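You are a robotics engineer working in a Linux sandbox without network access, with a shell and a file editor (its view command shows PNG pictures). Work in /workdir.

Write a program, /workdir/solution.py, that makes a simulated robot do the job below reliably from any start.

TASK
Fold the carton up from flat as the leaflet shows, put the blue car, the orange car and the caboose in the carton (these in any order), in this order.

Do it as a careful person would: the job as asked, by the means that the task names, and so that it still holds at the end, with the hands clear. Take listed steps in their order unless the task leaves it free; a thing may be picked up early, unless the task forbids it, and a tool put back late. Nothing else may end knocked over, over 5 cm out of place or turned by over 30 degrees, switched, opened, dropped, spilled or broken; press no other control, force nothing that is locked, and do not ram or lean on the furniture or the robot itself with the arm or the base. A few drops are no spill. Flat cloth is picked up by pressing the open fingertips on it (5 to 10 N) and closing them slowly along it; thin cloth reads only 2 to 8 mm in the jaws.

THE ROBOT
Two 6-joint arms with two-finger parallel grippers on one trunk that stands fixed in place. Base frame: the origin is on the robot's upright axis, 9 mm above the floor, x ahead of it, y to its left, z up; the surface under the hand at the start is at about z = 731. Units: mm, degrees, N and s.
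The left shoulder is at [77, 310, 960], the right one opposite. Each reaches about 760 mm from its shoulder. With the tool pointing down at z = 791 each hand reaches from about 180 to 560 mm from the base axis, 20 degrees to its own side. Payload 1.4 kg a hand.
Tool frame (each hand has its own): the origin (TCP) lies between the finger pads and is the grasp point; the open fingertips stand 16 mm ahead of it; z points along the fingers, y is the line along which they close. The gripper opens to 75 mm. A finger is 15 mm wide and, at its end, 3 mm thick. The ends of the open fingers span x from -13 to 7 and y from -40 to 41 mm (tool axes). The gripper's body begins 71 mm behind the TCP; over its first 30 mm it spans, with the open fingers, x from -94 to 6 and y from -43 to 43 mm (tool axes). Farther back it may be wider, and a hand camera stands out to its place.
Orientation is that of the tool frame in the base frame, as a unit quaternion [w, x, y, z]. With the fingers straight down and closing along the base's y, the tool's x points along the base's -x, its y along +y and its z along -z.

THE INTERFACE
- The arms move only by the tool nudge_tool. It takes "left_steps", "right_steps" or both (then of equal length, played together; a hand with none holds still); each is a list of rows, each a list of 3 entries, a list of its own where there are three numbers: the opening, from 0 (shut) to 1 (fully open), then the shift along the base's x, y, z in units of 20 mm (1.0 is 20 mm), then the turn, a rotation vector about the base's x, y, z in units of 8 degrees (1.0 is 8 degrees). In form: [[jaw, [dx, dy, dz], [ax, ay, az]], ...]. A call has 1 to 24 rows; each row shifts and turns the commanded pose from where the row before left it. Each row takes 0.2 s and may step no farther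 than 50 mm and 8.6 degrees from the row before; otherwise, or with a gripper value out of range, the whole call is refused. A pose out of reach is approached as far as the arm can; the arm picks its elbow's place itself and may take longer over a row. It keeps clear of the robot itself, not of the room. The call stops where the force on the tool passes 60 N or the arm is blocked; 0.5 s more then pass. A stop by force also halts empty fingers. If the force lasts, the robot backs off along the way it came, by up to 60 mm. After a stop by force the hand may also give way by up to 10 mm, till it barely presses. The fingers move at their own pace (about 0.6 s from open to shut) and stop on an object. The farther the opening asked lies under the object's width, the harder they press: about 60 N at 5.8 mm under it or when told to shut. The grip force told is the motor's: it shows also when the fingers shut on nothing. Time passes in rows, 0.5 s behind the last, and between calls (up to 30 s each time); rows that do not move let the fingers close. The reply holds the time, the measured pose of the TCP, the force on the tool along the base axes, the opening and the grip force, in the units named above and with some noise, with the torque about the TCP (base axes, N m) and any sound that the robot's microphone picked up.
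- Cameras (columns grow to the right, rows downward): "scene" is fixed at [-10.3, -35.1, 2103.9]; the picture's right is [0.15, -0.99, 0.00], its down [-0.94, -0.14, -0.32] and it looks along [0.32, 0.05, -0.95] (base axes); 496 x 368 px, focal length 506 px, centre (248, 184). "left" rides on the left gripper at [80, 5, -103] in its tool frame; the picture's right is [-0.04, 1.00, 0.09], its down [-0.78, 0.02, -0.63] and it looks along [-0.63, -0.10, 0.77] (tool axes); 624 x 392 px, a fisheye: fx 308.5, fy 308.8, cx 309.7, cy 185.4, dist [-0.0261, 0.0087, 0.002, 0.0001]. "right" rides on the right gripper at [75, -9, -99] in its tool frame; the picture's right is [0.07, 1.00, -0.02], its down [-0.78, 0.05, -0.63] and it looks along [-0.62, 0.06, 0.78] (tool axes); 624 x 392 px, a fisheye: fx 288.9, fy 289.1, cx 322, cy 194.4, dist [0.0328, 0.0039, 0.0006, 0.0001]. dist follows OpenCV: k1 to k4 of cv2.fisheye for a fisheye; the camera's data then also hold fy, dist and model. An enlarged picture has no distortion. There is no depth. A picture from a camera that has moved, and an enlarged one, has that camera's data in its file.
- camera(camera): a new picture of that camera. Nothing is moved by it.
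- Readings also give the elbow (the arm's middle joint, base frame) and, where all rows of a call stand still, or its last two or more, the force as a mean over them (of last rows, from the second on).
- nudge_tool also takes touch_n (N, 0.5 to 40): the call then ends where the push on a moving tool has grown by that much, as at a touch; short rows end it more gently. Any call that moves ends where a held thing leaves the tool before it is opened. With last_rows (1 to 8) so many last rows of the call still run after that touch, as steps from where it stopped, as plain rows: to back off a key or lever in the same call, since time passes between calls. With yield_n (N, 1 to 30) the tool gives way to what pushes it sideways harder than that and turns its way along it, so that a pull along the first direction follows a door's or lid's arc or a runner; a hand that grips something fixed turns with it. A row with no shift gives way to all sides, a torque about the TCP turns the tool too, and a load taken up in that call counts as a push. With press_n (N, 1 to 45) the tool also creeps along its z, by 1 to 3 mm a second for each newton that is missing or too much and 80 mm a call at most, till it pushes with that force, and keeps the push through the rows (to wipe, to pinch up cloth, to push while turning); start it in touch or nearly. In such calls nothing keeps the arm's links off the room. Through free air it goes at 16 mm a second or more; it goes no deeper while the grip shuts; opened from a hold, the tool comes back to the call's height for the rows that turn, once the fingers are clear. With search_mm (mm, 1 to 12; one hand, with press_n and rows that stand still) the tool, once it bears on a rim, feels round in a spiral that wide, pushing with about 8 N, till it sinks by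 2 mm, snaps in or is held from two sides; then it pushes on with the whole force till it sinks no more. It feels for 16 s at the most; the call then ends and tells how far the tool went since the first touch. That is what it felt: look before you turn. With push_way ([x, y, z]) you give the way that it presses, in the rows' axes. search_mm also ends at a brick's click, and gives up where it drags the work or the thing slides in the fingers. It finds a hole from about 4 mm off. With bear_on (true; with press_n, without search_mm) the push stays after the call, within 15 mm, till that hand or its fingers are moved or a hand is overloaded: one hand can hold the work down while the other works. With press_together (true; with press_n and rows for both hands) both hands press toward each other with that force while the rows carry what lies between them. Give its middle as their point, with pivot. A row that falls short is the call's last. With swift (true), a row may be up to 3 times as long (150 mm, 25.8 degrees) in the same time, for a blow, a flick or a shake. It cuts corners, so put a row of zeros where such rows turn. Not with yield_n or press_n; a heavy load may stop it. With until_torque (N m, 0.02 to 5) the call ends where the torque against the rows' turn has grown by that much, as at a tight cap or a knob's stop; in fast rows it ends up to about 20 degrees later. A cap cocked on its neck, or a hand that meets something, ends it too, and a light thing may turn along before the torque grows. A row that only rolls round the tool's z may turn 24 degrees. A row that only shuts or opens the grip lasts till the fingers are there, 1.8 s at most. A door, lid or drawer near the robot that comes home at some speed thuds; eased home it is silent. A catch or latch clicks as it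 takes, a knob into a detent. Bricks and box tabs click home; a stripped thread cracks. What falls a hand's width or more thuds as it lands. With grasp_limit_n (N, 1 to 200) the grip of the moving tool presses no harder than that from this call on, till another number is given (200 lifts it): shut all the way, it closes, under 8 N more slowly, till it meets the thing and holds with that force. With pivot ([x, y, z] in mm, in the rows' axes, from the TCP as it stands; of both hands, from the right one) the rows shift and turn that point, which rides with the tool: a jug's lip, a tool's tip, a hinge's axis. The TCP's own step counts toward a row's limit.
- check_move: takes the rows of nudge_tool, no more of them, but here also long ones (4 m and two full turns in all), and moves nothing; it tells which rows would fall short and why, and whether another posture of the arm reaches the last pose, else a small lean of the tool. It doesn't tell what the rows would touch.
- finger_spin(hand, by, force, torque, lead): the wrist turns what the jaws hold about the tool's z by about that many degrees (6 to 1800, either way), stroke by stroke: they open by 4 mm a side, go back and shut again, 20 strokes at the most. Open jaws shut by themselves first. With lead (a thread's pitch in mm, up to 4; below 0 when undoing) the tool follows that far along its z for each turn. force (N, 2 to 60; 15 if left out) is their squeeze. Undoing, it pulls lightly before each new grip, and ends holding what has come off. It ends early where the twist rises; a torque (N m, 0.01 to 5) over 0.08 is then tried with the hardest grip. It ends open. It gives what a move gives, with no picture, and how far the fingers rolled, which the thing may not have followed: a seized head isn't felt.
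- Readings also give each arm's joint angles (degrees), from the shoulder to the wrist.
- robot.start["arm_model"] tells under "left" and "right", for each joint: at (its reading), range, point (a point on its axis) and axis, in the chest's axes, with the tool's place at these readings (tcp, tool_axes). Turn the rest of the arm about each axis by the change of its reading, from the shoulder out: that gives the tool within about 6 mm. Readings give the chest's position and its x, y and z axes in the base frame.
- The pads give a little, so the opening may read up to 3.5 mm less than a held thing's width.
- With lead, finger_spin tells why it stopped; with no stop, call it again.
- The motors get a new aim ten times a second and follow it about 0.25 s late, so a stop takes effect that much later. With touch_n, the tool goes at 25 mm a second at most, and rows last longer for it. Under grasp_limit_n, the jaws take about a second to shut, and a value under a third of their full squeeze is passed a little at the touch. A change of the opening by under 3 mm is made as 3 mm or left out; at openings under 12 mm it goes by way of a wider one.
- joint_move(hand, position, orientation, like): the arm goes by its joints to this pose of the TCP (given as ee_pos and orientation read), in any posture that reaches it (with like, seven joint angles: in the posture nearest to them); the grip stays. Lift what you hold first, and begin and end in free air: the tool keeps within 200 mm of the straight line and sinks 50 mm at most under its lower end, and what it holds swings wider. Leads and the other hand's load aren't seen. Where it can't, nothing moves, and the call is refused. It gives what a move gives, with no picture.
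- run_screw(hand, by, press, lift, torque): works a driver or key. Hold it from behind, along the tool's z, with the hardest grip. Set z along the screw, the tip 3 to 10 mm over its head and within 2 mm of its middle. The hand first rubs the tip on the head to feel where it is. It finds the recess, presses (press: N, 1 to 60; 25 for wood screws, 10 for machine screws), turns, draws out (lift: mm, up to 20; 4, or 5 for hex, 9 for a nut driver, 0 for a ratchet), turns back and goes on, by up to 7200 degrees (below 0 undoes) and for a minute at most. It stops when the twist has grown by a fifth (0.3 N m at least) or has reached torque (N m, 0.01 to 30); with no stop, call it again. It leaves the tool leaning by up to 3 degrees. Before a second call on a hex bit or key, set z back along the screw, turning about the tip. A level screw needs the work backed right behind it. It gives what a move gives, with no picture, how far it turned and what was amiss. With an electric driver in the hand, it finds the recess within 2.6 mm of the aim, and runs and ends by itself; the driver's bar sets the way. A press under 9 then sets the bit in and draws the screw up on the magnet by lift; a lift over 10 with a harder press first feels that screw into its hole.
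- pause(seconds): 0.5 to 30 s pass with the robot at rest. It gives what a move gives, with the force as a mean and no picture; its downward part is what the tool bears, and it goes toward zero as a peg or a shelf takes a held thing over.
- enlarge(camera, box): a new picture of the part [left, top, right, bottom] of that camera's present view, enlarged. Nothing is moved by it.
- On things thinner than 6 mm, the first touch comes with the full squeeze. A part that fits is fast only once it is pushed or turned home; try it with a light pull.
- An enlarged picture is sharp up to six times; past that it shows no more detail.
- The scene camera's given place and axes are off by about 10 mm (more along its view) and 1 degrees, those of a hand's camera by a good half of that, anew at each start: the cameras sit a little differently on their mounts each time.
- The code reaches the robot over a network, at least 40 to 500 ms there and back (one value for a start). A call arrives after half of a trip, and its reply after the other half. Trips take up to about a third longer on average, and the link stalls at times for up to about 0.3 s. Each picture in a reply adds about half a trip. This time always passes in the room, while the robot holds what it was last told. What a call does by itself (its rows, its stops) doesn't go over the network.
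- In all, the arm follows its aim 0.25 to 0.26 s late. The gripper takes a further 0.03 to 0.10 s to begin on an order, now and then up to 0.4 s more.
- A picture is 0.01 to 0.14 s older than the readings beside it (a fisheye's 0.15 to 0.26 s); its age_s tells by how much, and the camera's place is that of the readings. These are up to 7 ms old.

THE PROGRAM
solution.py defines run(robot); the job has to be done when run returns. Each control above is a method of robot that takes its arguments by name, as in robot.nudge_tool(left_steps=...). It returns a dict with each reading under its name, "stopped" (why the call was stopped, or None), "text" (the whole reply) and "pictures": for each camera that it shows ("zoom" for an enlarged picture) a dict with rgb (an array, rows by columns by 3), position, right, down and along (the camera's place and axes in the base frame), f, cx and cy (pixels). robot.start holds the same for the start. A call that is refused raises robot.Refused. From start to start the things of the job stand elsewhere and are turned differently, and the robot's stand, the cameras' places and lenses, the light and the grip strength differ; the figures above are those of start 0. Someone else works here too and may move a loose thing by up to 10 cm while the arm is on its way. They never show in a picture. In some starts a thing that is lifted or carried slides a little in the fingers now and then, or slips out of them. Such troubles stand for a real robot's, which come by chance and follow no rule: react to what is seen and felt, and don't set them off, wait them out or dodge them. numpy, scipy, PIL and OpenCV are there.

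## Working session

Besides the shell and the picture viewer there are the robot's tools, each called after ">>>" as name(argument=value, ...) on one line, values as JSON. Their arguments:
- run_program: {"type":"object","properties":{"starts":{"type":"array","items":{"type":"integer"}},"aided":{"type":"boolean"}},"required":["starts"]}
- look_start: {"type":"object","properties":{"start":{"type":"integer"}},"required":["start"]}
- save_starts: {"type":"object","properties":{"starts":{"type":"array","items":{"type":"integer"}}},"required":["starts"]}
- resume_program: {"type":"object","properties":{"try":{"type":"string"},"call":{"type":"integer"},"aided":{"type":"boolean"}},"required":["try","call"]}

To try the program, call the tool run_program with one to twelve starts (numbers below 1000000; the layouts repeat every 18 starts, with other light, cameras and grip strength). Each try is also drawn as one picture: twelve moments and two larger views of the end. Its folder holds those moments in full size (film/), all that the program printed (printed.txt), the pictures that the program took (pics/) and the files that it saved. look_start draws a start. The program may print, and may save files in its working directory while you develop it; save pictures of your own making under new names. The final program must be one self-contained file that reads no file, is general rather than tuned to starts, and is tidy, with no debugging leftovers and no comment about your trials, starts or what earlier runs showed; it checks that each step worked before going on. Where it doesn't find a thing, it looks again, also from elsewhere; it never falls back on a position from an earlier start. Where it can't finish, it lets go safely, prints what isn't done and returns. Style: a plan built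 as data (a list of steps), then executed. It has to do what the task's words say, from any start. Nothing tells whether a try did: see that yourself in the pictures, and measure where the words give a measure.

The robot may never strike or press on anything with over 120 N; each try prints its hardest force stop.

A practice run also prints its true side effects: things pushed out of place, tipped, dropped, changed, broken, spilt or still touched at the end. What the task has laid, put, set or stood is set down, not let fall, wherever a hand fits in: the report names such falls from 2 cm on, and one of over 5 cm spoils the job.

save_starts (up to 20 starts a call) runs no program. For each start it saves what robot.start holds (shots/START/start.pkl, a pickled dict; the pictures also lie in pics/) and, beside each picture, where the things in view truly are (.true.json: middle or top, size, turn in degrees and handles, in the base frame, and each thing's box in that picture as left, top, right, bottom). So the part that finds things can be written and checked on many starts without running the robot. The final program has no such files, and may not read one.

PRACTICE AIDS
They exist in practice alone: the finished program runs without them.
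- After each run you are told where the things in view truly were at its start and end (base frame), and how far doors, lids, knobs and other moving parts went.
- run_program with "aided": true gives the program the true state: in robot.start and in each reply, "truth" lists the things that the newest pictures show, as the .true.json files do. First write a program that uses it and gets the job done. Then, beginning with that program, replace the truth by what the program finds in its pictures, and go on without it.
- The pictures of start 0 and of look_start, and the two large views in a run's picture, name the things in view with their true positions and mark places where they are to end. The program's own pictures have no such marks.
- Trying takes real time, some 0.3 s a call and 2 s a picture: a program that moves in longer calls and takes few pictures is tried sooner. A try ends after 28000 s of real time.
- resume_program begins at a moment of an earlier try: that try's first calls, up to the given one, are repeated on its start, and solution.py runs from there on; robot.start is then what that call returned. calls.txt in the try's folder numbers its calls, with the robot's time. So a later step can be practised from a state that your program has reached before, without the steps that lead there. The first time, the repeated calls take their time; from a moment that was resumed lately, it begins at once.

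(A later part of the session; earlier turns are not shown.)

>>> run_program(starts=[10,8,15], aided=true)

```text
start 10: the program ran to its end; ended at 744 s after 384 calls; force stops 0; side effects: none; picture: runs/056_start10/film.png
truly, at the start (base frame, mm): carton middle [409.0, 99.0, 746.0], turned -94.0 degrees; blue car middle [412.0, -186.0, 769.0], turned 160.0 degrees; carton inside top [413.0, 99.0, 748.0], turned -94.0 degrees; orange car middle [411.0, -261.0, 770.0], turned -20.0 degrees; caboose middle [518.0, 419.0, 772.0], turned 112.0 degrees; carton front wall middle [297.0, 108.0, 746.0], turned to 0.0 degrees (shut 90.0, open 0.0); carton right front ear middle [288.0, -36.0, 746.0], turned to 0.0 degrees (shut 90.0, open 0.0); carton left front ear middle [309.0, 252.0, 746.0], turned to 0.0 degrees (shut 90.0, open 0.0); stock box kit board middle [405.0, 97.0, 740.0], turned -91.0 degrees; carton left outer wall middle [419.0, 241.0, 746.0], turned to 0.0 degrees (shut 90.0, open 0.0); carton right wall top middle [396.0, -75.0, 746.0], turned to 0.0 degrees (shut 90.0, open 0.0); carton right outer wall middle [398.0, -42.0, 746.0], turned to 0.0 degrees (shut 90.0, open 0.0); carton right inner wall middle [393.0, -109.0, 746.0], turned to 0.0 degrees (shut 90.0, open 0.0); carton left wall top middle [422.0, 274.0, 746.0], turned to 0.0 degrees (shut 90.0, open 0.0); carton left inner wall middle [424.0, 308.0, 746.0], turned to 0.0 degrees (shut 90.0, open 0.0); carton back wall middle [521.0, 91.0, 746.0], turned to 0.0 degrees (shut 90.0, open 0.0)
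truly, at the end (base frame, mm): carton middle [467.0, 127.0, 746.0], turned -99.0 degrees; blue car middle [409.0, -185.0, 769.0], turned 160.0 degrees; carton inside top [471.0, 126.0, 748.0], turned -99.0 degrees; orange car middle [410.0, -261.0, 770.0], turned -20.0 degrees; caboose middle [513.0, 432.0, 772.0], turned 112.0 degrees; carton right inner wall middle [439.0, -57.0, 784.0], turned to 47.5 degrees (shut 90.0, open 0.0); carton right front ear middle [373.0, 20.0, 792.0], turned to 70.8 degrees (shut 90.0, open 0.0); carton front wall middle [366.0, 142.0, 768.0], turned to 46.3 degrees (shut 90.0, open 0.0); carton left front ear middle [411.0, 250.0, 793.0], turned to 81.5 degrees (shut 90.0, open 0.0); carton right back ear middle [508.0, 5.0, 787.0], turned to 80.1 degrees (shut 90.0, open 0.0); carton right wall top middle [440.0, -46.0, 753.0], turned to 22.7 degrees (shut 90.0, open 0.0); carton right outer wall middle [445.0, -13.0, 749.0], turned to 4.9 degrees (shut 90.0, open 0.0); stock box kit board middle [406.0, 97.0, 740.0], turned -91.0 degrees; carton left back ear middle [544.0, 230.0, 787.0], turned to 79.0 degrees (shut 90.0, open 0.0); carton left outer wall middle [489.0, 266.0, 746.0], turned to -0.0 degrees (shut 90.0, open 0.0); carton back wall middle [560.0, 112.0, 775.0], turned to 67.1 degrees (shut 90.0, open 0.0)
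truly, parts that move: carton front wall turns from 90 (shut) to 0 (open) degrees: 0 at the start, 0 to 138.6 on the way, 46.3 at the end; carton right front ear turns from 90 (shut) to 0 (open) degrees: 0 at the start, -6.9 to 135.2 on the way, 70.8 at the end; carton left front ear turns from 90 (shut) to 0 (open) degrees: 0 at the start, -6.9 to 150.9 on the way, 81.5 at the end; carton left outer wall turns from 90 (shut) to 0 (open) degrees: 0 at the start, 0 to 2.2 on the way, -0 at the end; carton right wall top turns from 90 (shut) to 0 (open) degrees: 0 at the start, 0 to 52.1 on the way, 22.7 at the end; carton right outer wall turns from 90 (shut) to 0 (open) degrees: 0 at the start, 0 to 12.4 on the way, 4.9 at the end; carton right inner wall turns from 90 (shut) to 0 (open) degrees: 0 at the start, 0 to 70.5 on the way, 47.5 at the end; carton left wall top turns from 90 (shut) to 0 (open) degrees: 0 at the start, 0 to 0 on the way, -0 at the end
5 g3 F [1 1 4] H2 rbe=79 rfe=70 c=(439, 105, 746, -97)
319 w7 r [0.8 6.5 2.9] w53 g0 F [-3 -3  1] H1 rbe=81 c=(435, 102, 746, -96)
320 w14 r [-1.4 -1.6 -1.4] w0 g16 F [-4 -3 -2] H0 bw=62 fw=87 rbe=80 c=(433, 103, 746, -96)
321 w21 r [-2.4 -3.5 -3. ] w0 g17 F [11  9 -1] H-0 c=(431, 107, 747, -97)
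323 w27 r [-0.8 -0.6 -5.3] w30 g0 F [-1  2 -3] H0 fw=88 c=(430, 106, 746, -96)
329 t643 LOOK [46, 67, 82, 80, 70, 80, 0, 0, 0, 0] bw=67 fw=46 c=(446, 107, 746, -98)
== Panel(kind='outer', x=0, y=-1)
  -> l cost 13 [-103.   75.   14.] z [0. 0.] x [-0.  1.]
  ! 336 stopped in row 1 (left hand): the held thing left the tool; the commanded pose is now the measured one
337 hold l [ 4.8 -6.5 -1.4] w5 g2 F [4 0 3] H-3 fw=85 lbe=79 c=(450, 103, 746, -98)
  -> r cost 43 [  15. -213.    8.] z [10. 10.] x [-1.  0.]
343 hoist l [-83.1  75.5  31.2] w2 g29 F [ 1  0 -3] H-0 fw=79 c=(445, 105, 761, -98)
344 under r [0.5 3.5 2.6] w75 g1 F [-6 -7  2] H-2 fw=81 row=2 c=(444, 111, 762, -98)
345 down l [-87.9  76.1   2.6] w5 g2 F [-3  2  5] H2 fw=86 rbe=79 riw=1 rwt=2 c=(444, 113, 746, -98)
346 w7 r [ 4.  -9.6  0.7] w53 g2 F [ -4 -10   1] H5 fw=88 riw=13 row=12 rwt=16 c=(443, 123, 746, -95)
347 w14 r [ -1.5 -15.7  -6. ] w3 g31 F [-4 -7  0] H5 riw=12 row=10 rwt=52 c=(445, 137, 746, -93)
348 w21 r [-1.4  0.2 -3.1] w2 g30 F [ 7 11 -1] H5 fw=87 riw=70 row=1 rwt=28 c=(449, 127, 746, -95)
350 w27 r [-0.1 -0.6 -4.2] w30 g0 F [-1  1 -3] H5 rfe=72 riw=48 row=5 rwt=23 c=(447, 132, 746, -96)
356 t690 LOOK [46, 67, 82, 79, 71, 79, 5, 0, 0, 70] fw=46 rfe=71 c=(459, 129, 746, -98)
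== Panel(kind='outer', x=0, y=-1)
  -> l cost 16 [-103.   15.   14.] z [0. 0.] x [-0. -1.]
  ! 363 stopped in row 15 (left hand): the held thing left the tool; the commanded pose is now the measured one
365 hold l [ 8.9  1.9 -4. ] w4 g2 F [-2  2 25] H2 fw=83 riw=47 c=(469, 127, 746, -98)
  -> r cost 12 [   5. -174.   59.] z [19. 27.] x [-0.9  0.2]
371 hoist l [-89.9  16.   32.3] w2 g31 F [ 0  0 -3] H-0 fw=79 c=(457, 129, 761, -98)
372 under r [-1.3  2.2  1.1] w75 g0 F [-5 -3  2] H-4 c=(456, 129, 762, -98)
373 down l [-93.4  18.6  -0.4] w5 g1 F [-4  1 26] H2 fw=86 c=(455, 130, 746, -98)
374 w7 r [-2.6  3.2  1.5] w53 g1 F [-6 -7  1] H27 riw=69 row=12 rwt=38
375 w14 r [-0.5  1.8 -0.2] w0 g40 F [0 1 1] H27 fw=87 rbe=77 riw=48 row=5 rwt=23
376 w21 r [-1.9 -3.2 -3. ] w0 g40 F [ 6  8 -2] H27 
378 w27 r [ 1.2  0.3 -3.4] w30 g0 F [ 5  3 -1] H27 rbe=80
384 t744 LOOK [46, 67, 82, 79, 71, 80, 5, 0, 0, 70] fw=46 c=(467, 127, 746, -99)

start 8: the program ran to its end; ended at 553 s after 296 calls; force stops 0; side effects: none; picture: runs/056_start8/film.png
truly, at the start (base frame, mm): carton middle [468.0, 16.0, 741.0], turned -111.0 degrees; blue car middle [434.0, -283.0, 764.0], turned -21.0 degrees; carton inside top [472.0, 15.0, 743.0], turned -111.0 degrees; orange car middle [401.0, -400.0, 762.0], turned -61.0 degrees; caboose middle [490.0, 347.0, 766.0], turned -65.0 degrees; carton right inner wall middle [392.0, -178.0, 741.0], turned to 0.0 degrees (shut 90.0, open 0.0); carton front wall middle [364.0, 57.0, 741.0], turned to -0.0 degrees (shut 90.0, open 0.0); carton right wall top middle [404.0, -147.0, 741.0], turned to 0.0 degrees (shut 90.0, open 0.0); orange car first wheelset middle [373.0, -348.0, 747.0], turned to -0.0 degrees (shut 0.0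, open 360.0); carton left front ear middle [418.0, 191.0, 741.0], turned to 0.0 degrees (shut 90.0, open 0.0); carton right outer wall middle [416.0, -116.0, 741.0], turned to -0.0 degrees (shut 90.0, open 0.0); carton right front ear middle [312.0, -78.0, 741.0], turned to 0.0 degrees (shut 90.0, open 0.0); carton right back ear middle [518.0, -159.0, 741.0], turned to -0.0 degrees (shut 90.0, open 0.0); stock box kit board middle [464.0, 19.0, 735.0], turned -102.0 degrees; carton left outer wall middle [520.0, 148.0, 741.0], turned to -0.0 degrees (shut 90.0, open 0.0); carton left wall top middle [532.0, 179.0, 741.0], turned to 0.0 degrees (shut 90.0, open 0.0)
truly, at the end (base frame, mm): carton middle [465.0, 16.0, 741.0], turned -116.0 degrees; blue car middle [434.0, -283.0, 764.0], turned -21.0 degrees; carton inside top [468.0, 15.0, 743.0], turned -116.0 degrees; orange car middle [402.0, -400.0, 762.0], turned -62.0 degrees; caboose middle [490.0, 347.0, 766.0], turned -65.0 degrees; carton front wall middle [384.0, 55.0, 771.0], turned to 74.7 degrees (shut 90.0, open 0.0); carton right front ear middle [367.0, -62.0, 779.0], turned to 80.6 degrees (shut 90.0, open 0.0); carton left front ear middle [465.0, 141.0, 779.0], turned to 81.4 degrees (shut 90.0, open 0.0); carton right wall top middle [388.0, -142.0, 742.0], turned to 0.6 degrees (shut 90.0, open 0.0); carton right back ear middle [473.0, -113.0, 785.0], turned to 81.4 degrees (shut 90.0, open 0.0); carton right inner wall middle [374.0, -172.0, 743.0], turned to 1.0 degrees (shut 90.0, open 0.0); carton right outer wall middle [403.0, -111.0, 742.0], turned to 0.4 degrees (shut 90.0, open 0.0); stock box kit board middle [465.0, 19.0, 735.0], turned -102.0 degrees; carton left back ear middle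 [572.0, 92.0, 785.0], turned to 78.5 degrees (shut 90.0, open 0.0); carton left outer wall middle [526.0, 144.0, 741.0], turned to -0.0 degrees (shut 90.0, open 0.0); carton back wall middle [551.0, -26.0, 768.0], turned to 61.1 degrees (shut 90.0, open 0.0)
truly, parts that move: carton right inner wall turns from 90 (shut) to 0 (open) degrees: 0 at the start, 0 to 9 on the way, 1 at the end; carton front wall turns from 90 (shut) to 0 (open) degrees: -0 at the start, -0 to 143.4 on the way, 74.7 at the end; carton right wall top turns from 90 (shut) to 0 (open) degrees: 0 at the start, 0 to 6.2 on the way, 0.6 at the end; orange car first wheelset turns from 0 (shut) to 360 (open) degrees: -0 at the start, -0 to -0 on the way, -0 at the end; carton left front ear turns from 90 (shut) to 0 (open) degrees: 0 at the start, -17.3 to 149.4 on the way, 81.4 at the end; carton right outer wall turns from 90 (shut) to 0 (open) degrees: -0 at the start, -13.5 to 0.4 on the way, 0.4 at the end; carton right front ear turns from 90 (shut) to 0 (open) degrees: 0 at the start, -17.3 to 146.1 on the way, 80.6 at the end; carton right back ear turns from 90 (shut) to 0 (open) degrees: -0 at the start, -13.6 to 154.6 on the way, 81.4 at the end
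, 79, 81, 82, 0, 0, 0, 0] 
== Panel(kind='outer', x=0, y=-1)
  -> l cost 20 [-98.  55.  16.] z [  0. -19.] x [-0.   0.9]
224 hold l [11.3 -0.  -1.3] w6 g0 F [ 2  0 18] H-3 fw=83 c=(474, 7, 741, -115)
  -> r cost 29 [  -5. -213.    9.] z [28.  9.] x [-0.9  0.1]
230 hoist l [-88.1  60.3  32.9] w2 g30 F [ 1 -1 -4] H-5 fw=80 c=(464, 11, 756, -115)
231 under r [ -6.5 -20.1  -2.8] w75 g2 F [ -8 -14  20] H-5 fw=87 riw=9 row=-14 rwt=6 c=(467, 12, 765, -116)
232 down l [-90.8  63.3   1.9] w5 g0 F [-7  1 18] H16 fw=86 riw=1 row=0 rwt=0 c=(465, 15, 741, -115)
233 w7 r [1.8 8.1 4.2] w53 g0 F [-2 -4  1] H20 fw=87
234 w14 r [-1.  -4.8 -3.1] w0 g18 F [ 2  4 -3] H18 
235 w21 r [-0.4 -4.8 -1.9] w0 g18 F [ 3  7 -2] H22 
237 w27 r [ 0.4  0.5 -1.2] w30 g0 F [ 1  0 -5] H18 fw=86
243 t457 LOOK [75, 61, 84, 79, 81, 82, 0, 0, 0, 1] fw=75 c=(467, 14, 741, -115)
== Panel(kind='outer', x=0, y=-1)
  -> l cost 21 [-90.  70.  16.] z [ -0. -19.] x [-0.   0.9]
250 hold l [ 1.2 -1.2 -1.3] w6 g3 F [ 3  2 19] H-4 fw=87
  -> r cost 23 [  -5. -212.   16.] z [28. 17.] x [-0.9  0.2]
256 hoist l [-81.5  74.1  32.9] w2 g28 F [ 3  1 -4] H-5 fw=81 c=(463, 15, 756, -115)
257 under r [-11.  -23.5  -6.2] w75 g2 F [-15 -18  40] H-4 fw=82 riw=2 row=-3 rwt=1 c=(462, 16, 758, -116)
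258 down l [-85.   74.    1.4] w5 g0 F [-2  1 19] H37 fw=87 riw=1 row=0 rwt=0 c=(462, 16, 741, -115)
259 w7 r [-0.3  7.4  5.5] w53 g0 F [-2 -6  1] H20 
260 w14 r [-2.1 -0.4 -0.2] w0 g22 F [-1 -2 -2] H20 
261 w21 r [-2.  -4.2 -2.7] w0 g22 F [ 2  5 -3] H21 
263 w27 r [-2.1  1.  -2.3] w30 g0 F [ 2  1 -3] H20 
269 t501 LOOK [75, 61, 84, 79, 81, 82, 0, 0, 0, 1] fw=75 c=(464, 15, 741, -115)
== Panel(kind='outer', x=0, y=-1)
  -> l cost 10 [-90.  30.  14.] z [0. 0.] x [-0. -1.]
277 hold l [ 5.6  4.1 -0.4] w8 g10 F [-4 -1 18] H-2 fw=91 lbe=78 lfe=81 c=(463, 15, 741, -115)
  -> r cost 30 [  -5. -213.    9.] z [19.  9.] x [-0.9  0.1]
283 hoist l [-76.8  31.9  33.7] w2 g26 F [ 1  1 -4] H-1 fw=80 c=(462, 15, 756, -116)
284 under r [-10.1 -17.9  -2.4] w75 g2 F [ -4 -13  12] H-4 fw=86 riw=7 row=-10 rwt=5 c=(465, 18, 763, -116)
285 down l [-77.9  34.5   2.7] w5 g1 F [ 1  1 20] H12 fw=85 rbe=81 riw=1 row=0 rwt=1 c=(464, 17, 741, -116)
286 w7 r [-0.9  6.5  3.1] w53 g0 F [-2 -5  1] H20 c=(464, 16, 741, -116)
287 w14 r [-3.2 -4.1 -2.8] w0 g18 F [-1 -1 -3] H20 
288 w21 r [-3.1 -5.2 -2.3] w0 g18 F [ 4  6 -2] H20 
290 w27 r [-1.9 -1.2 -2.5] w30 g0 F [ 1  0 -4] H19 fw=86
296 t553 LOOK [75, 61, 81, 78, 81, 81, 0, 0, 0, 2] fw=75 c=(465, 16, 741, -116)

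start 15: the program ran to its end; ended at 529 s after 239 calls; force stops 0; side effects: none; picture: runs/056_start15/film.png
truly, at the start (base frame, mm): carton middle [479.0, -78.0, 745.0], turned -93.0 degrees; blue car middle [449.0, -374.0, 768.0], turned -20.0 degrees; carton inside top [483.0, -78.0, 747.0], turned -93.0 degrees; orange car middle [482.0, -456.0, 769.0], turned 177.0 degrees; caboose middle [616.0, 163.0, 771.0], turned 96.0 degrees; carton left front ear middle [375.0, 72.0, 745.0], turned to 0.0 degrees (shut 90.0, open 0.0); carton front wall middle [367.0, -72.0, 745.0], turned to 0.0 degrees (shut 90.0, open 0.0); carton right front ear middle [361.0, -217.0, 745.0], turned to 0.0 degrees (shut 90.0, open 0.0); carton right wall top middle [470.0, -253.0, 745.0], turned to 0.0 degrees (shut 90.0, open 0.0); carton right outer wall middle [471.0, -219.0, 745.0], turned to 0.0 degrees (shut 90.0, open 0.0); carton right inner wall middle [468.0, -286.0, 745.0], turned to 0.0 degrees (shut 90.0, open 0.0); carton left outer wall middle [486.0, 63.0, 745.0], turned to 0.0 degrees (shut 90.0, open 0.0); carton left wall top middle [488.0, 97.0, 745.0], turned to 0.0 degrees (shut 90.0, open 0.0); stock box kit board middle [482.0, -79.0, 739.0], turned -99.0 degrees; carton left inner wall middle [489.0, 131.0, 745.0], turned to 0.0 degrees (shut 90.0, open 0.0); carton right back ear middle [582.0, -228.0, 745.0], turned to 0.0 degrees (shut 90.0, open 0.0)
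truly, at the end (base frame, mm): carton middle [451.0, -92.0, 745.0], turned -96.0 degrees; blue car middle [449.0, -374.0, 768.0], turned -20.0 degrees; carton inside top [455.0, -92.0, 747.0], turned -96.0 degrees; orange car middle [482.0, -456.0, 769.0], turned 177.0 degrees; caboose middle [612.0, 171.0, 771.0], turned 92.0 degrees; carton left inner wall middle [470.0, 80.0, 813.0], turned to 0.5 degrees (shut 90.0, open 0.0); carton left wall top middle [469.0, 71.0, 781.0], turned to 40.7 degrees (shut 90.0, open 0.0); carton right front ear middle [386.0, -197.0, 783.0], turned to 84.1 degrees (shut 90.0, open 0.0); carton left front ear middle [410.0, 26.0, 783.0], turned to 81.8 degrees (shut 90.0, open 0.0); carton front wall middle [362.0, -82.0, 775.0], turned to 75.4 degrees (shut 90.0, open 0.0); carton left back ear middle [529.0, 15.0, 789.0], turned to 78.6 degrees (shut 90.0, open 0.0); carton left outer wall middle [466.0, 44.0, 761.0], turned to 31.9 degrees (shut 90.0, open 0.0); carton right outer wall middle [435.0, -233.0, 745.0], turned to 0.4 degrees (shut 90.0, open 0.0); carton right back ear middle [504.0, -212.0, 789.0], turned to 79.6 degrees (shut 90.0, open 0.0); carton right wall top middle [432.0, -266.0, 746.0], turned to 0.1 degrees (shut 90.0, open 0.0); stock box kit board middle [482.0, -79.0, 739.0], turned -99.0 degrees
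truly, parts that move: carton left front ear turns from 90 (shut) to 0 (open) degrees: 0 at the start, -14.4 to 145.6 on the way, 81.8 at the end; carton front wall turns from 90 (shut) to 0 (open) degrees: 0 at the start, 0 to 142.5 on the way, 75.4 at the end; carton right front ear turns from 90 (shut) to 0 (open) degrees: 0 at the start, -14.4 to 153 on the way, 84.1 at the end; carton right wall top turns from 90 (shut) to 0 (open) degrees: 0 at the start, 0 to 0.1 on the way, 0.1 at the end; carton right outer wall turns from 90 (shut) to 0 (open) degrees: 0 at the start, 0 to 0.5 on the way, 0.4 at the end; carton right inner wall turns from 90 (shut) to 0 (open) degrees: 0 at the start, 0 to 0 on the way, 0 at the end; carton left outer wall turns from 90 (shut) to 0 (open) degrees: 0 at the start, 0 to 60.6 on the way, 31.9 at the end; carton left wall top turns from 90 (shut) to 0 (open) degrees: 0 at the start, 0 to 59 on the way, 40.7 at the end
6 [15.  0.  3.] z [0. 0.] x [-1.  0.]
134 hold r [ -6.5  -5.7 -10.7] w0 g42 F [ 4  2 33] H0 
  -> l cost 14 [-154.  126.   14.] z [  0. -12.] x [-0.5 -0.8]
141 w12 l [-3.9 -0.3  0.1] w0 g30 F [ 0  1 -1] H31 fw=60 lfe=146
142 w17 l [ 1.4  0.  -2.2] w0 g32 F [ 1 -1 -4] H31 fw=58 lfe=82
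148 t331 LOOK [58, 74, 82, -1, -5, -1, 0, 0, 0, 0] 
== Panel(kind='ear', x=1, y=1)
  -> r cost 12 [ 15. -50.   3.] z [0. 0.] x [-0.9  0.5]
155 hold r [-6.  -4.2 -8.9] w0 g42 F [ 3  2 30] H-1 
  -> l cost 20 [141. 136.  19.] z [ 23. -23.] x [-0.4  0.7]
163 w12 l [ 3.7 -1.8  5.2] w0 g31 F [-9  5  2] H30 bw=60 lbe=145
164 w17 l [ 0.4  2.2 -1.5] w0 g31 F [ 0 -1 -4] H30 bw=58 lbe=79
170 t374 LOOK [58, 58, 82, 79, -5, -1, 0, 0, 0, 0] 
== Panel(kind='ear', x=-1, y=-1)
  -> l cost 12 [-40.  50.   3.] z [0. 0.] x [-1.  0.]
177 hold l [ -1.7   3.3 -10.5] w0 g31 F [-3  2 31] H-0 
  -> r cost 15 [-148. -130.    3.] z [-0. 12.] x [-0.  1.]
185 w12 r [-7.1 -1.1  0.4] w0 g42 F [-2 -2  3] H31 fw=63 rfe=153
186 w17 r [ 1.1 -0.7 -2.2] w0 g42 F [ 0  1 -4] H30 fw=60 rfe=84
192 t422 LOOK [60, 58, 82, 79, 84, -1, 0, 0, 0, 0] 
== Panel(kind='ear', x=1, y=-1)
  -> l cost 11 [-15.  25.   3.] z [0. 0.] x [-0.5 -0.9]
199 hold l [ -5.4   7.2 -10.6] w0 g31 F [-1  0 26] H-1 
  -> r cost 17 [ 139. -138.    9.] z [-0. 23.] x [-0.5  0.8]
205 w12 r [5.7 0.2 4.2] w0 g42 F [-10  -3   2] H28 bw=61 rbe=148
206 w17 r [ 4.1 -0.8 -2.3] w0 g42 F [ 1  1 -4] H28 bw=58 rbe=80
212 t462 LOOK [60, 58, 82, 79, 84, 80, 0, 0, 0, 0] 
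== Panel(kind='outer', x=0, y=-1)
noroom
== Panel(kind='outer', x=0, y=1)
  -> r cost 14 [-96. -75.  14.] z [0. 0.] x [-0. -1.]
220 hold r [ 2.6 -0.6 -2.1] w6 g9 F [ 2  1 21] H0 fw=90 lbe=78 c=(454, -84, 745, -96)
  -> l cost 8 [  5. 212.  22.] z [ 10. -28.] x [-1.  -0.1]
226 hoist r [-82.9 -76.6  32.8] w2 g32 F [ 1  0 -4] H-2 fw=79 c=(452, -84, 760, -96)
227 under l [-2.4 -2.3  3.3] w75 g1 F [3 3 1] H-4 fw=80 low=1 c=(449, -88, 761, -97)
228 down r [-87.6 -77.7   1.3] w6 g0 F [ 2  1 21] H1 fw=84 liw=2 low=4 lwt=2 c=(450, -92, 745, -96)
229 w7 l [-3.   2.3 -0.4] w53 g1 F [-4  3 -3] H21 liw=12 low=26 lwt=19
230 w14 l [-0.2  1.5  2.1] w2 g32 F [1 0 1] H20 lfe=85 liw=2 low=61 lwt=8
231 w21 l [ 0.8  0.9 -0.1] w2 g32 F [12 -6  0] H20 lfe=82 liw=6 low=36 lwt=59 c=(451, -92, 746, -96)
233 w27 l [ 1.3 -0.4 -2.1] w30 g0 F [ 3 -2 -2] H22 lbe=79 liw=0 low=32 lwt=41 c=(450, -92, 745, -96)
239 t527 LOOK [75, 58, 82, 79, 84, 80, 0, 32, 41, 0] fw=75 c=(451, -92, 745, -96)
== Panel(kind='outer', x=0, y=-1)
noroom
```

```bash
cd /workdir && cat tmp/fa.txt tmp/fb.txt; cut -c1-120 runs/056_start10/printed.txt | head -100
```

```text
0 [407.  32.] -3 Pl0 l13+19 Pr14 r23+13 l14+6 l16+12 r13+6 r19+6 r2+12 l3+12 l0+13+19 r0+16 31s
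1 [413. 116.] 13 Pl2 r10+21 FAIL(wall -1 0: no free way ) Pl16 l10+25 l15+10 l14+13 r13+6 r19+6 r8+16 l2+12 FAIL(inner 0 1: ) r5+9 25s
2 [350. 186.] 19 Pl2 r14+28 Pl20 l5+24 FAIL(ear -1 1: ) l14+14 r13+6 r19+5 FAIL(outer 0 -1: ) FAIL(outer 0 1: ) FAIL(inner 0 1: ) FAIL(inner 0 -1: ) 24s
3 [477. 129.] 25 Pl2 r3+14 Pl6 l15+21 l11+20 l11+19 r14+6 r65+14 FAIL(outer 0 -1: ) l5+11 FAIL(inner 0 1: ) FAIL(inner 0 -1: ) 15s
4 [268. 178.] 31 Pr46 r45+10 Pl47 l3+18 FAIL(ear -1 1: ) l11+15 r13+6 r19+8 r57+10 FAIL(outer 0 1: ) FAIL(inner 0 1: ) r13+14 17s
5 [340. 102.] 12 Pl40 r40+11 Pl21 l5+21 l61+20 l14+11 r13+6 r19+5 r2+12 FAIL(outer 0 1: ) l6+13+25 r0+24 33s
6 [317.  74.] -3 P- FAIL(wall -1 0: ) Pl34 r14+18 l26+14 l14+11 r65+22 r14+11 r25+22 l2+21 FAIL(inner 0 1: ) r5+13 16s
7 [374. 164.] 5 Pl5 l7+25 Pl12 l6+23 l14+12 l14+13 r13+6 r14+11 r12+12 l2+12 l0+14+27 r10+16 26s
8 [468.  16.] -21 Pr10 l0+18 Pr15 r24+12 l13+8 l22+11 r15+8 r17+8 r37+11 l9+20 l10+18+18 r5+16 19s
9 [319. 146.] -1 P- FAIL(wall -1 0: ) Pl21 l10+27 l30+22 l14+11 r36+22 r19+5 r41+22 l2+18 l0+31+19 r5+27 19s
10 [409.  99.] -4 Pl2 l4+22 Pl44 l18+19 l11+12 l14+12 r13+6 r19+6 FAIL(outer 0 -1: ) l2+12 l0+14+22 r38+16 29s
11 [429. -65.] -25 Pr6 l0+13 Pr12 r15+16 l14+6 l22+8 r15+9 r16+10 r14+12 FAIL(outer 0 1: ) l10+18+18 r0+16 21s
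12 [446.  56.] 21 Pl2 r2+16 Pl6 l20+13 l13+10 l16+10 r13+6 r22+8 r8+16 l14+12 l0+8 r5+16 19s
13 [459. 112.] -8 Pl2 l0+24 P- FAIL(wall 1 0: ) l11+15 l19+14 r13+6 r14+11 r25+11 l28+17 l5+16+27 r10+17 16s
14 [480.  43.] -10 Pl8 l2+20 Pr31 r36+14 l18+12 l18+12 r14+6 r14+13 r14+11 l4+15 l5+14+26 r0+16 29s
15 [479. -78.] -3 Pr6 l4+21 Pr61 r34+18 l14+6 l25+14 r11+15 r14+14 r18+13 l9+15 l5+14+23 r1+14 17s
16 [350.  21.] 9 Pl19 r26+11 Pr6 l12+20 l23+15 l19+6 r14+6 r17+9 r11+17 l27+20 l5+18+31 r0+20 26s
17 [388. 150.] 14 Pl2 r10+22 Pl4 l8+16 l12+15 l14+14 r13+6 r19+5 r27+16 FAIL(outer 0 1: ) FAIL(inner 0 1: ) r5+9 21s
carton [ 1.2  4.9 -1.9  0.   0.  -0. ] board [ 3.6 -8.   0.   0.   0.   0. ]
== Panel(kind='wall', x=-1, y=0)
  -> l cost 9 [-113.   90.    2.] z [2. 0.] x [-0. -1.]
45 close l [-147.8   94.8   -5.2] w58 g6 F [ 5 -1 24] H-0 c=(407, 100, 746, -94)
46 tilt l [-129.5   94.3   27.3] w58 g9 F [-3  0 38] H-0 fw=35
47 rel l [-139.1   93.8   69.8] w75 g0 F [ 0  1 -3] H0 fw=12 c=(407, 101, 746, -94)
  -> l cost 9 [-113.   90.    2.] z [2. 0.] x [-0. -1.]
54 close l [-147.1   92.8   -5.4] w55 g8 F [ 6 -2 26] H-0 fw=8 lfe=1 low=2 c=(402, 99, 758, -96)
55 tilt l [-131.6   91.3   26.7] w55 g7 F [-1  1 44] H0 fw=35 c=(403, 99, 746, -96)
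56 rel l [-144.4   92.7   69.2] w75 g0 F [ 0  0 -3] H1 fw=10 low=1 row=1 c=(401, 98, 746, -96)
  -> r cost 22 [ 15. -25.   3.] z [-0. 12.] x [-1. -0.]
62 hold r [ -1.6  -9.5 -11.5] w0 g39 F [ 2  2 28] H-3 
  -> l cost 5 [-109.   90.   23.] z [19.  0.] x [-0.  1.]
69 w16 l [-1.8  1.3 -0.7] w35 g0 F [-4  1  2] H28 fw=14
70 w21 l [ 2.5 -0.4 -0.3] w54 g0 F [ 1  1 -4] H28 
76 t151 LOOK [14, 0, 1, 0, 0, 0, 1, 1, 0, 0] 
== Panel(kind='wall', x=-1, y=0)
  -> l cost 36 [-113.   90.    2.] z [ 2. -0.] x [-0. -1.]
84 close l [-145.6   92.6   -4.6] w54 g13 F [ 2  0 21] H-2 fw=9 low=2 c=(400, 99, 759, -96)
85 tilt l [-129.1   91.8   27.7] w54 g11 F [ 0  1 40] H-3 fw=36 c=(401, 98, 746, -96)
86 rel l [-143.7   91.7   69.7] w75 g0 F [ 1  0 -3] H-3 fw=11 low=0 c=(400, 98, 746, -96)
  -> r cost 21 [ 15. -25.   3.] z [ 0. 12.] x [-1.  0.]
93 hold r [ -7.9  -8.5 -13. ] w0 g40 F [ 2  2 29] H-3 
  -> l cost 5 [-109.   90.   22.] z [19. -0.] x [-0.  1.]
100 w16 l [-0.5 -1.3 -0.3] w34 g0 F [-5  1  3] H30 fw=15 row=0 c=(401, 98, 746, -97)
101 w21 l [ 3.5 -1.2  0.1] w55 g0 F [ 0  0 -4] H30 
107 t216 LOOK [15, 0, 1, 0, 0, 0, 0, 0, 0, 0] 
== Panel(kind='wall', x=-1, y=0)
  -> l cost 25 [-113.   90.    2.] z [2. 0.] x [-0. -1.]
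116 close l [-145.3   92.    -3.2] w54 g12 F [ 5  0 21] H1 fw=10 low=2 c=(400, 98, 760, -97)
117 tilt l [-128.1   90.9   27.9] w54 g12 F [-1  1 36] H1 fw=35 c=(401, 98, 746, -97)
118 rel l [-143.5   89.7   71.5] w75 g0 F [ 0 -1 -3] H2 fw=11 low=1 row=1 c=(400, 98, 746, -97)
  -> r cost 20 [ 15. -25.   3.] z [-0. 12.] x [-1. -0.]
125 hold r [ -7.5  -8.4 -13.5] w0 g40 F [-3 -4 34] H-4 
  -> l cost 5 [-109.   90.   23.] z [19.  0.] x [-0.  1.]
132 w16 l [-50.6  14.6 -11.9] w35 g5 F [-17   5   5] H34 fw=18 low=0 row=0 c=(420, 96, 746, -106)
133 w21 l [ 0.3 -2.  -1.6] w55 g0 F [ 0  1 -4] H34 
139 t288 LOOK [18, 0, 1, 0, 0, 0, 0, 0, 0, 0] c=(418, 97, 746, -106)
== Panel(kind='wall', x=-1, y=0)
  -> r cost 20 [ 40. -50.   3.] z [ 0. 12.] x [-0.5 -0.8]
145 hold r [ -4.8  -6.6 -12.7] w0 g39 F [ 4  2 30] H-5 
  -> l cost 0 [-111.   -0.   18.] z [19. -0.] x [-0. -1.]
153 w16 l [-9.5  0.7 -1.3] w33 g1 F [-9  1 15] H30 fw=139 lfe=-7 rfe=-7 c=(418, 96, 746, -106)
154 w21 l [ 0.4 -0.9 -0.6] w54 g0 F [ 1  0 -4] H32 fw=71 lfe=-1 rfe=-1
160 t328 LOOK [71, 0, -1, 0, -1, 0, 0, 0, 0, 0] 
== Panel(kind='wall', x=1, y=0)
  -> r cost 16 [113. -85.   3.] z [-2. 19.] x [-0.  -0.9]
167 close r [-140.1  103.   -16.4] w68 g10 F [-1 -4 35] H-3 c=(420, 96, 746, -106)
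168 tilt r [-120.3  100.8   19.9] w66 g10 F [-1  0 51] H-3 bw=41
169 rel r [-131.9  102.6   74.9] w75 g0 F [-1  0 -3] H-4 bw=15 c=(416, 94, 746, -107)
  -> r cost 16 [113. -85.   3.] z [-2. 19.] x [-0.  -0.9]
176 close r [-136.5  101.7  -15. ] w68 g10 F [ 2  3 29] H-3 c=(418, 93, 746, -107)
177 tilt r [-116.1  100.    21.6] w63 g9 F [-6 -1 39] H-4 bw=57
178 rel r [-126.8   97.    78.3] w75 g0 F [ 0 -1 -3] H-4 bw=25 fw=70 c=(409, 93, 746, -109)
  -> l cost 14 [-15.  25.   3.] z [0. 0.] x [-0.9 -0.5]
186 hold l [-1.1  3.4 -5.8] w0 g0 F [-1 -1 29] H2 
  -> r cost 23 [110. -56.  26.] z [-15.  37.] x [-0.2 -0.8]
193 w16 r [ 4.5 -8.1 -1.8] w34 g1 F [ 9 -4 13] H30 bw=142 lbe=-15 rbe=-15 c=(408, 93, 746, -109)
194 w21 r [ 0.6 -0.7 -5.8] w55 g0 F [ 1  0 -3] H28 bw=74 lbe=-3 rbe=-3
200 t409 LOOK [70, 74, -1, -3, -1, -3, 0, 0, 0, 0] 
== Panel(kind='ear', x=-1, y=1)
  -> r cost 8 [-15. -25.   3.] z [0. 0.] x [-1.  0.]
207 hold r [ -3.   -9.8 -12.3] w0 g0 F [-1 -4 32] H-1 
  -> l cost 13 [-151.  131.   15.] z [  0. -12.] x [-0.5 -0.8]
214 w12 l [-8.1 -1.6 -1. ] w0 g0 F [ 6  3 -1] H31 fw=56 lfe=151
215 w17 l [ 0.4 -1.  -1.9] w0 g0 F [ 1 -1 -3] H33 fw=55 lfe=83
221 t447 LOOK [55, 74, 83, -3, -1, -3, 0, 0, 0, 0] 
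== Panel(kind='ear', x=1, y=1)
  -> r cost 18 [-15. -25.   3.] z [12. 12.] x [-0.9  0.5]
228 hold r [ -7.4 -12.4 -11.8] w0 g0 F [ 0 -2 32] H-3 
  -> l cost 18 [134. 138.  21.] z [ 12. -12.] x [-0.5  0.8]
233 w12 l [ 2.8 -4.  -1.2] w0 g0 F [-10   1   1] H28 bw=62 lbe=148
234 w17 l [-2.2 -0.4 -6.3] w0 g0 F [ 0 -1 -3] H30 lbe=81
240 t484 LOOK [55, 62, 83, 81, -1, -3, 0, 0, 0, 0] 
== Panel(kind='ear', x=-1, y=-1)
  -> l cost 12 [-40.  50.   3.] z [0. 0.] x [-1.  0.]
248 hold l [-4.6 -0.6 -6.7] w0 g0 F [-2  0 31] H1 
  -> r cost 21 [-158. -128.   -7.] z [-19.  12.] x [-0.8  0.5]
255 w12 r [ -8.  -24.7  -3.5] w0 g0 F [ -7 -22   9] H30 fw=50 lbe=80 lfe=82 rfe=0 c=(437, 106, 746, -98)
256 w17 r [19.7 21.8 -3.5] w0 g0 F [ 0  1 -4] H29 fw=46 c=(438, 108, 746, -98)
262 t527 LOOK [46, 62, 82, 80, 0, -3, 0, 0, 0, 0] c=(436, 107, 746, -98)
== Panel(kind='ear', x=-1, y=-1)
  -> l cost 6 [-15.  -0.   3.] z [0. 0.] x [-1. -0.]
269 hold l [-0.8 -0.1 -6.2] w0 g0 F [-1  0 30] H-2 
  -> r cost 19 [-150. -133.  -14.] z [-0. 23.] x [-0.5  0.8]
276 w12 r [-3.5 -0.4  2.2] w0 g0 F [-4 -5  2] H30 fw=38 rfe=135 c=(438, 107, 746, -97)
277 w17 r [ 4.3 -1.4 -1.8] w0 g0 F [ 0  1 -4] H31 fw=35 rfe=71
283 t561 LOOK [35, 62, 82, 80, 71, -3, 0, 0, 0, 0] 
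== Panel(kind='ear', x=1, y=-1)
  -> l cost 8 [15. 25.  3.] z [0. 0.] x [-1. -0.]
290 hold l [ 2.4  0.2 -6.7] w0 g0 F [-1  0 30] H-3 
  -> r cost 17 [ 143. -134.   10.] z [12. 23.] x [-0.5  0.8]
297 w12 r [0.8 1.4 3.3] w0 g0 F [-8 -6  2] H30 bw=64 rbe=147
298 w17 r [-1.2 -1.1 -1.9] w0 g0 F [ 1  0 -4] H30 bw=61 rbe=80
304 t594 LOOK [35, 61, 82, 80, 71, 80, 0, 0, 0, 0] 
== Panel(kind='outer', x=0, y=-1)
  -> l cost 13 [-106.   75.   14.] z [0. 0.] x [-0.  1.]
311 hold l [-4.3 -0.8 10.6] w28 g31 F [-2  0 27] H-4 fw=38 c=(469, 106, 746, -96)
  -> r cost 46 [  15. -213.    8.] z [10. 10.] x [-1.  0.]
316 hoist l [-98.2  73.8  38.4] w3 g17 F [ 4 -1  7] H0 fw=86 c=(454, 107, 746, -97)
```

```bash
cd /workdir
for s in 8 15; do grep -E "close|tilt|rel |w16|w21|carton|cost" runs/056_start$s/printed.txt | cut -c1-105 | head -25; done
```

```text
carton [-3.6 -6.4 -2.2  0.   0.  -1.3] board [-2.5 -5.7  0.   0.   0.   1.1]
  -> r cost 10 [-113.    5.    3.] z [ 2. 19.] x [ 0.  -0.9]
42 close r [-149.4  -12.4  -11.4] w65 g10 F [ 2  2 34] H0 c=(467, 16, 741, -111)
43 tilt r [-130.   -10.    23.5] w62 g8 F [-4  0 41] H2 fw=39
44 rel r [-141.8   -9.7   73.3] w75 g0 F [ 0  1 -3] H0 fw=14 c=(466, 16, 741, -111)
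  -> r cost 10 [-113.    5.    3.] z [ 2. 19.] x [ 0.  -0.9]
51 close r [-155.7  -16.4  -11.6] w73 g6 F [-1  5 38] H2 c=(465, 16, 741, -111)
52 tilt r [-128.7  -13.    22.7] w62 g19 F [-7 -2 40] H0 fw=47
53 rel r [-143.3  -16.4   72.8] w75 g0 F [ 1  1 -3] H1 fw=19 c=(464, 15, 741, -111)
  -> r cost 18 [ 40. -75.   3.] z [0. 0.] x [-0.5 -0.9]
  -> l cost 0 [-109.   -0.   23.] z [19.  0.] x [-0. -1.]
66 w16 l [-31.    4.5 -11.2] w35 g3 F [-16  -1   8] H28 fw=75 c=(465, 15, 741, -112)
67 w21 l [-0.8  1.2 -2.2] w55 g0 F [ 0  1 -4] H27 bw=1 fw=38 c=(468, 15, 741, -113)
  -> r cost 16 [ 40. -25.   3.] z [-10.   0.] x [-0.5  0.9]
  -> l cost 0 [-104.    0.   35.] z [19.  0.] x [-0.  1.]
88 w16 l [-0.2  1.9  6.1] w34 g0 F [-7  1 16] H28 fw=143 lfe=-17 rfe=-17
89 w21 l [ 0.7  0.2 -2. ] w55 g0 F [ 0  1 -4] H29 fw=74 lfe=-6 rfe=-6
  -> r cost 11 [113. -85.   2.] z [-2. 10.] x [-0. -1.]
103 close r [-139.3   96.2  -13.1] w68 g11 F [-3 -3 31] H-1 
104 tilt r [-120.3   96.4   22.1] w65 g6 F [-5 -4 37] H-0 bw=41
105 rel r [-134.8   91.9   78.3] w75 g0 F [ 0 -1 -3] H2 bw=15 c=(466, 15, 741, -113)
  -> r cost 11 [113. -85.   2.] z [-2. 10.] x [-0. -1.]
112 close r [-139.6   99.9  -16.1] w69 g9 F [-2 -6 33] H1 c=(467, 14, 741, -113)
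113 tilt r [-118.6   98.4   18.7] w63 g19 F [ 1  3 46] H0 bw=57
114 rel r [-131.9   97.2   73.2] w75 g0 F [-1  0 -4] H1 bw=24 c=(465, 13, 741, -114)
carton [-1.9 -2.3 -0.9  0.   0.  -0.1] board [-3.3 -4.   0.   0.   0.  -0.4]
  -> r cost 7 [-113.  -90.    2.] z [2. 0.] x [-0. -1.]
43 close r [-149.7  -93.1   -5.7] w63 g11 F [ 0  1 31] H2 c=(479, -78, 745, -93)
44 tilt r [-132.1  -92.4   28.7] w61 g7 F [-3  2 40] H2 fw=37
45 rel r [-144.4  -92.6   71.3] w75 g0 F [ 2  0 -4] H1 fw=14 c=(478, -78, 745, -93)
  -> r cost 7 [-113.  -90.    2.] z [2. 0.] x [-0. -1.]
52 close r [-147.9  -93.4   -5.4] w60 g14 F [ 3  1 29] H1 
53 tilt r [-128.1  -92.6   27. ] w56 g12 F [-3  2 36] H1 fw=50
54 rel r [-139.3  -92.3   70.1] w75 g0 F [ 1  1 -3] H1 fw=22
  -> r cost 19 [ 15. -50.   3.] z [0. 0.] x [-1. -0.]
  -> l cost 10 [-109.   85.   24.] z [ 19. -10.] x [0.1 1. ]
67 w16 l [-3.3  3.3  2.5] w33 g0 F [-6  1 15] H28 fw=142 lfe=-14 rfe=-14 c=(479, -78, 745, -93)
68 w21 l [ 1.  -0.7 -3.9] w55 g0 F [ 1  1 -4] H30 fw=75 lfe=-5 rfe=-5
  -> r cost 60 [113.   5.   4.] z [-2. 28.] x [0.  0.9]
82 close r [-137.3   10.9  -16.5] w66 g11 F [ 0  0 33] H1 
83 tilt r [-117.8    7.4   20.6] w63 g10 F [-9  0 33] H2 bw=40 lbe=-3
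84 rel r [-135.6   10.9   80.1] w75 g0 F [-1 -1 -3] H1 bw=15 fw=74 lbe=-1 c=(472, -82, 745, -93)
  -> r cost 60 [113.   5.   4.] z [-2. 28.] x [0.  0.9]
  -> r cost 6 [113. -90.   2.] z [-2.  0.] x [0. 1.]
103 close r [-133.9   92.2  -12.7] w63 g11 F [-3 -1 30] H1 bw=17
104 tilt r [-113.9   89.6   18.4] w59 g10 F [-7  1 34] H-0 bw=56
105 rel r [-134.6   88.2   79. ] w75 g0 F [ 1  0 -3] H0 bw=25 c=(452, -84, 745, -96)
  -> l cost 26 [-15.  75.   3.] z [0. 0.] x [-0.5 -0.9]
  -> r cost 14 [112. -90.  10.] z [0. 0.] x [0. 1.]
119 w16 r [ 2.3 -2.9  4.7] w34 g1 F [ 5 -2 12] H28 bw=141 lbe=-11 rbe=-11
```

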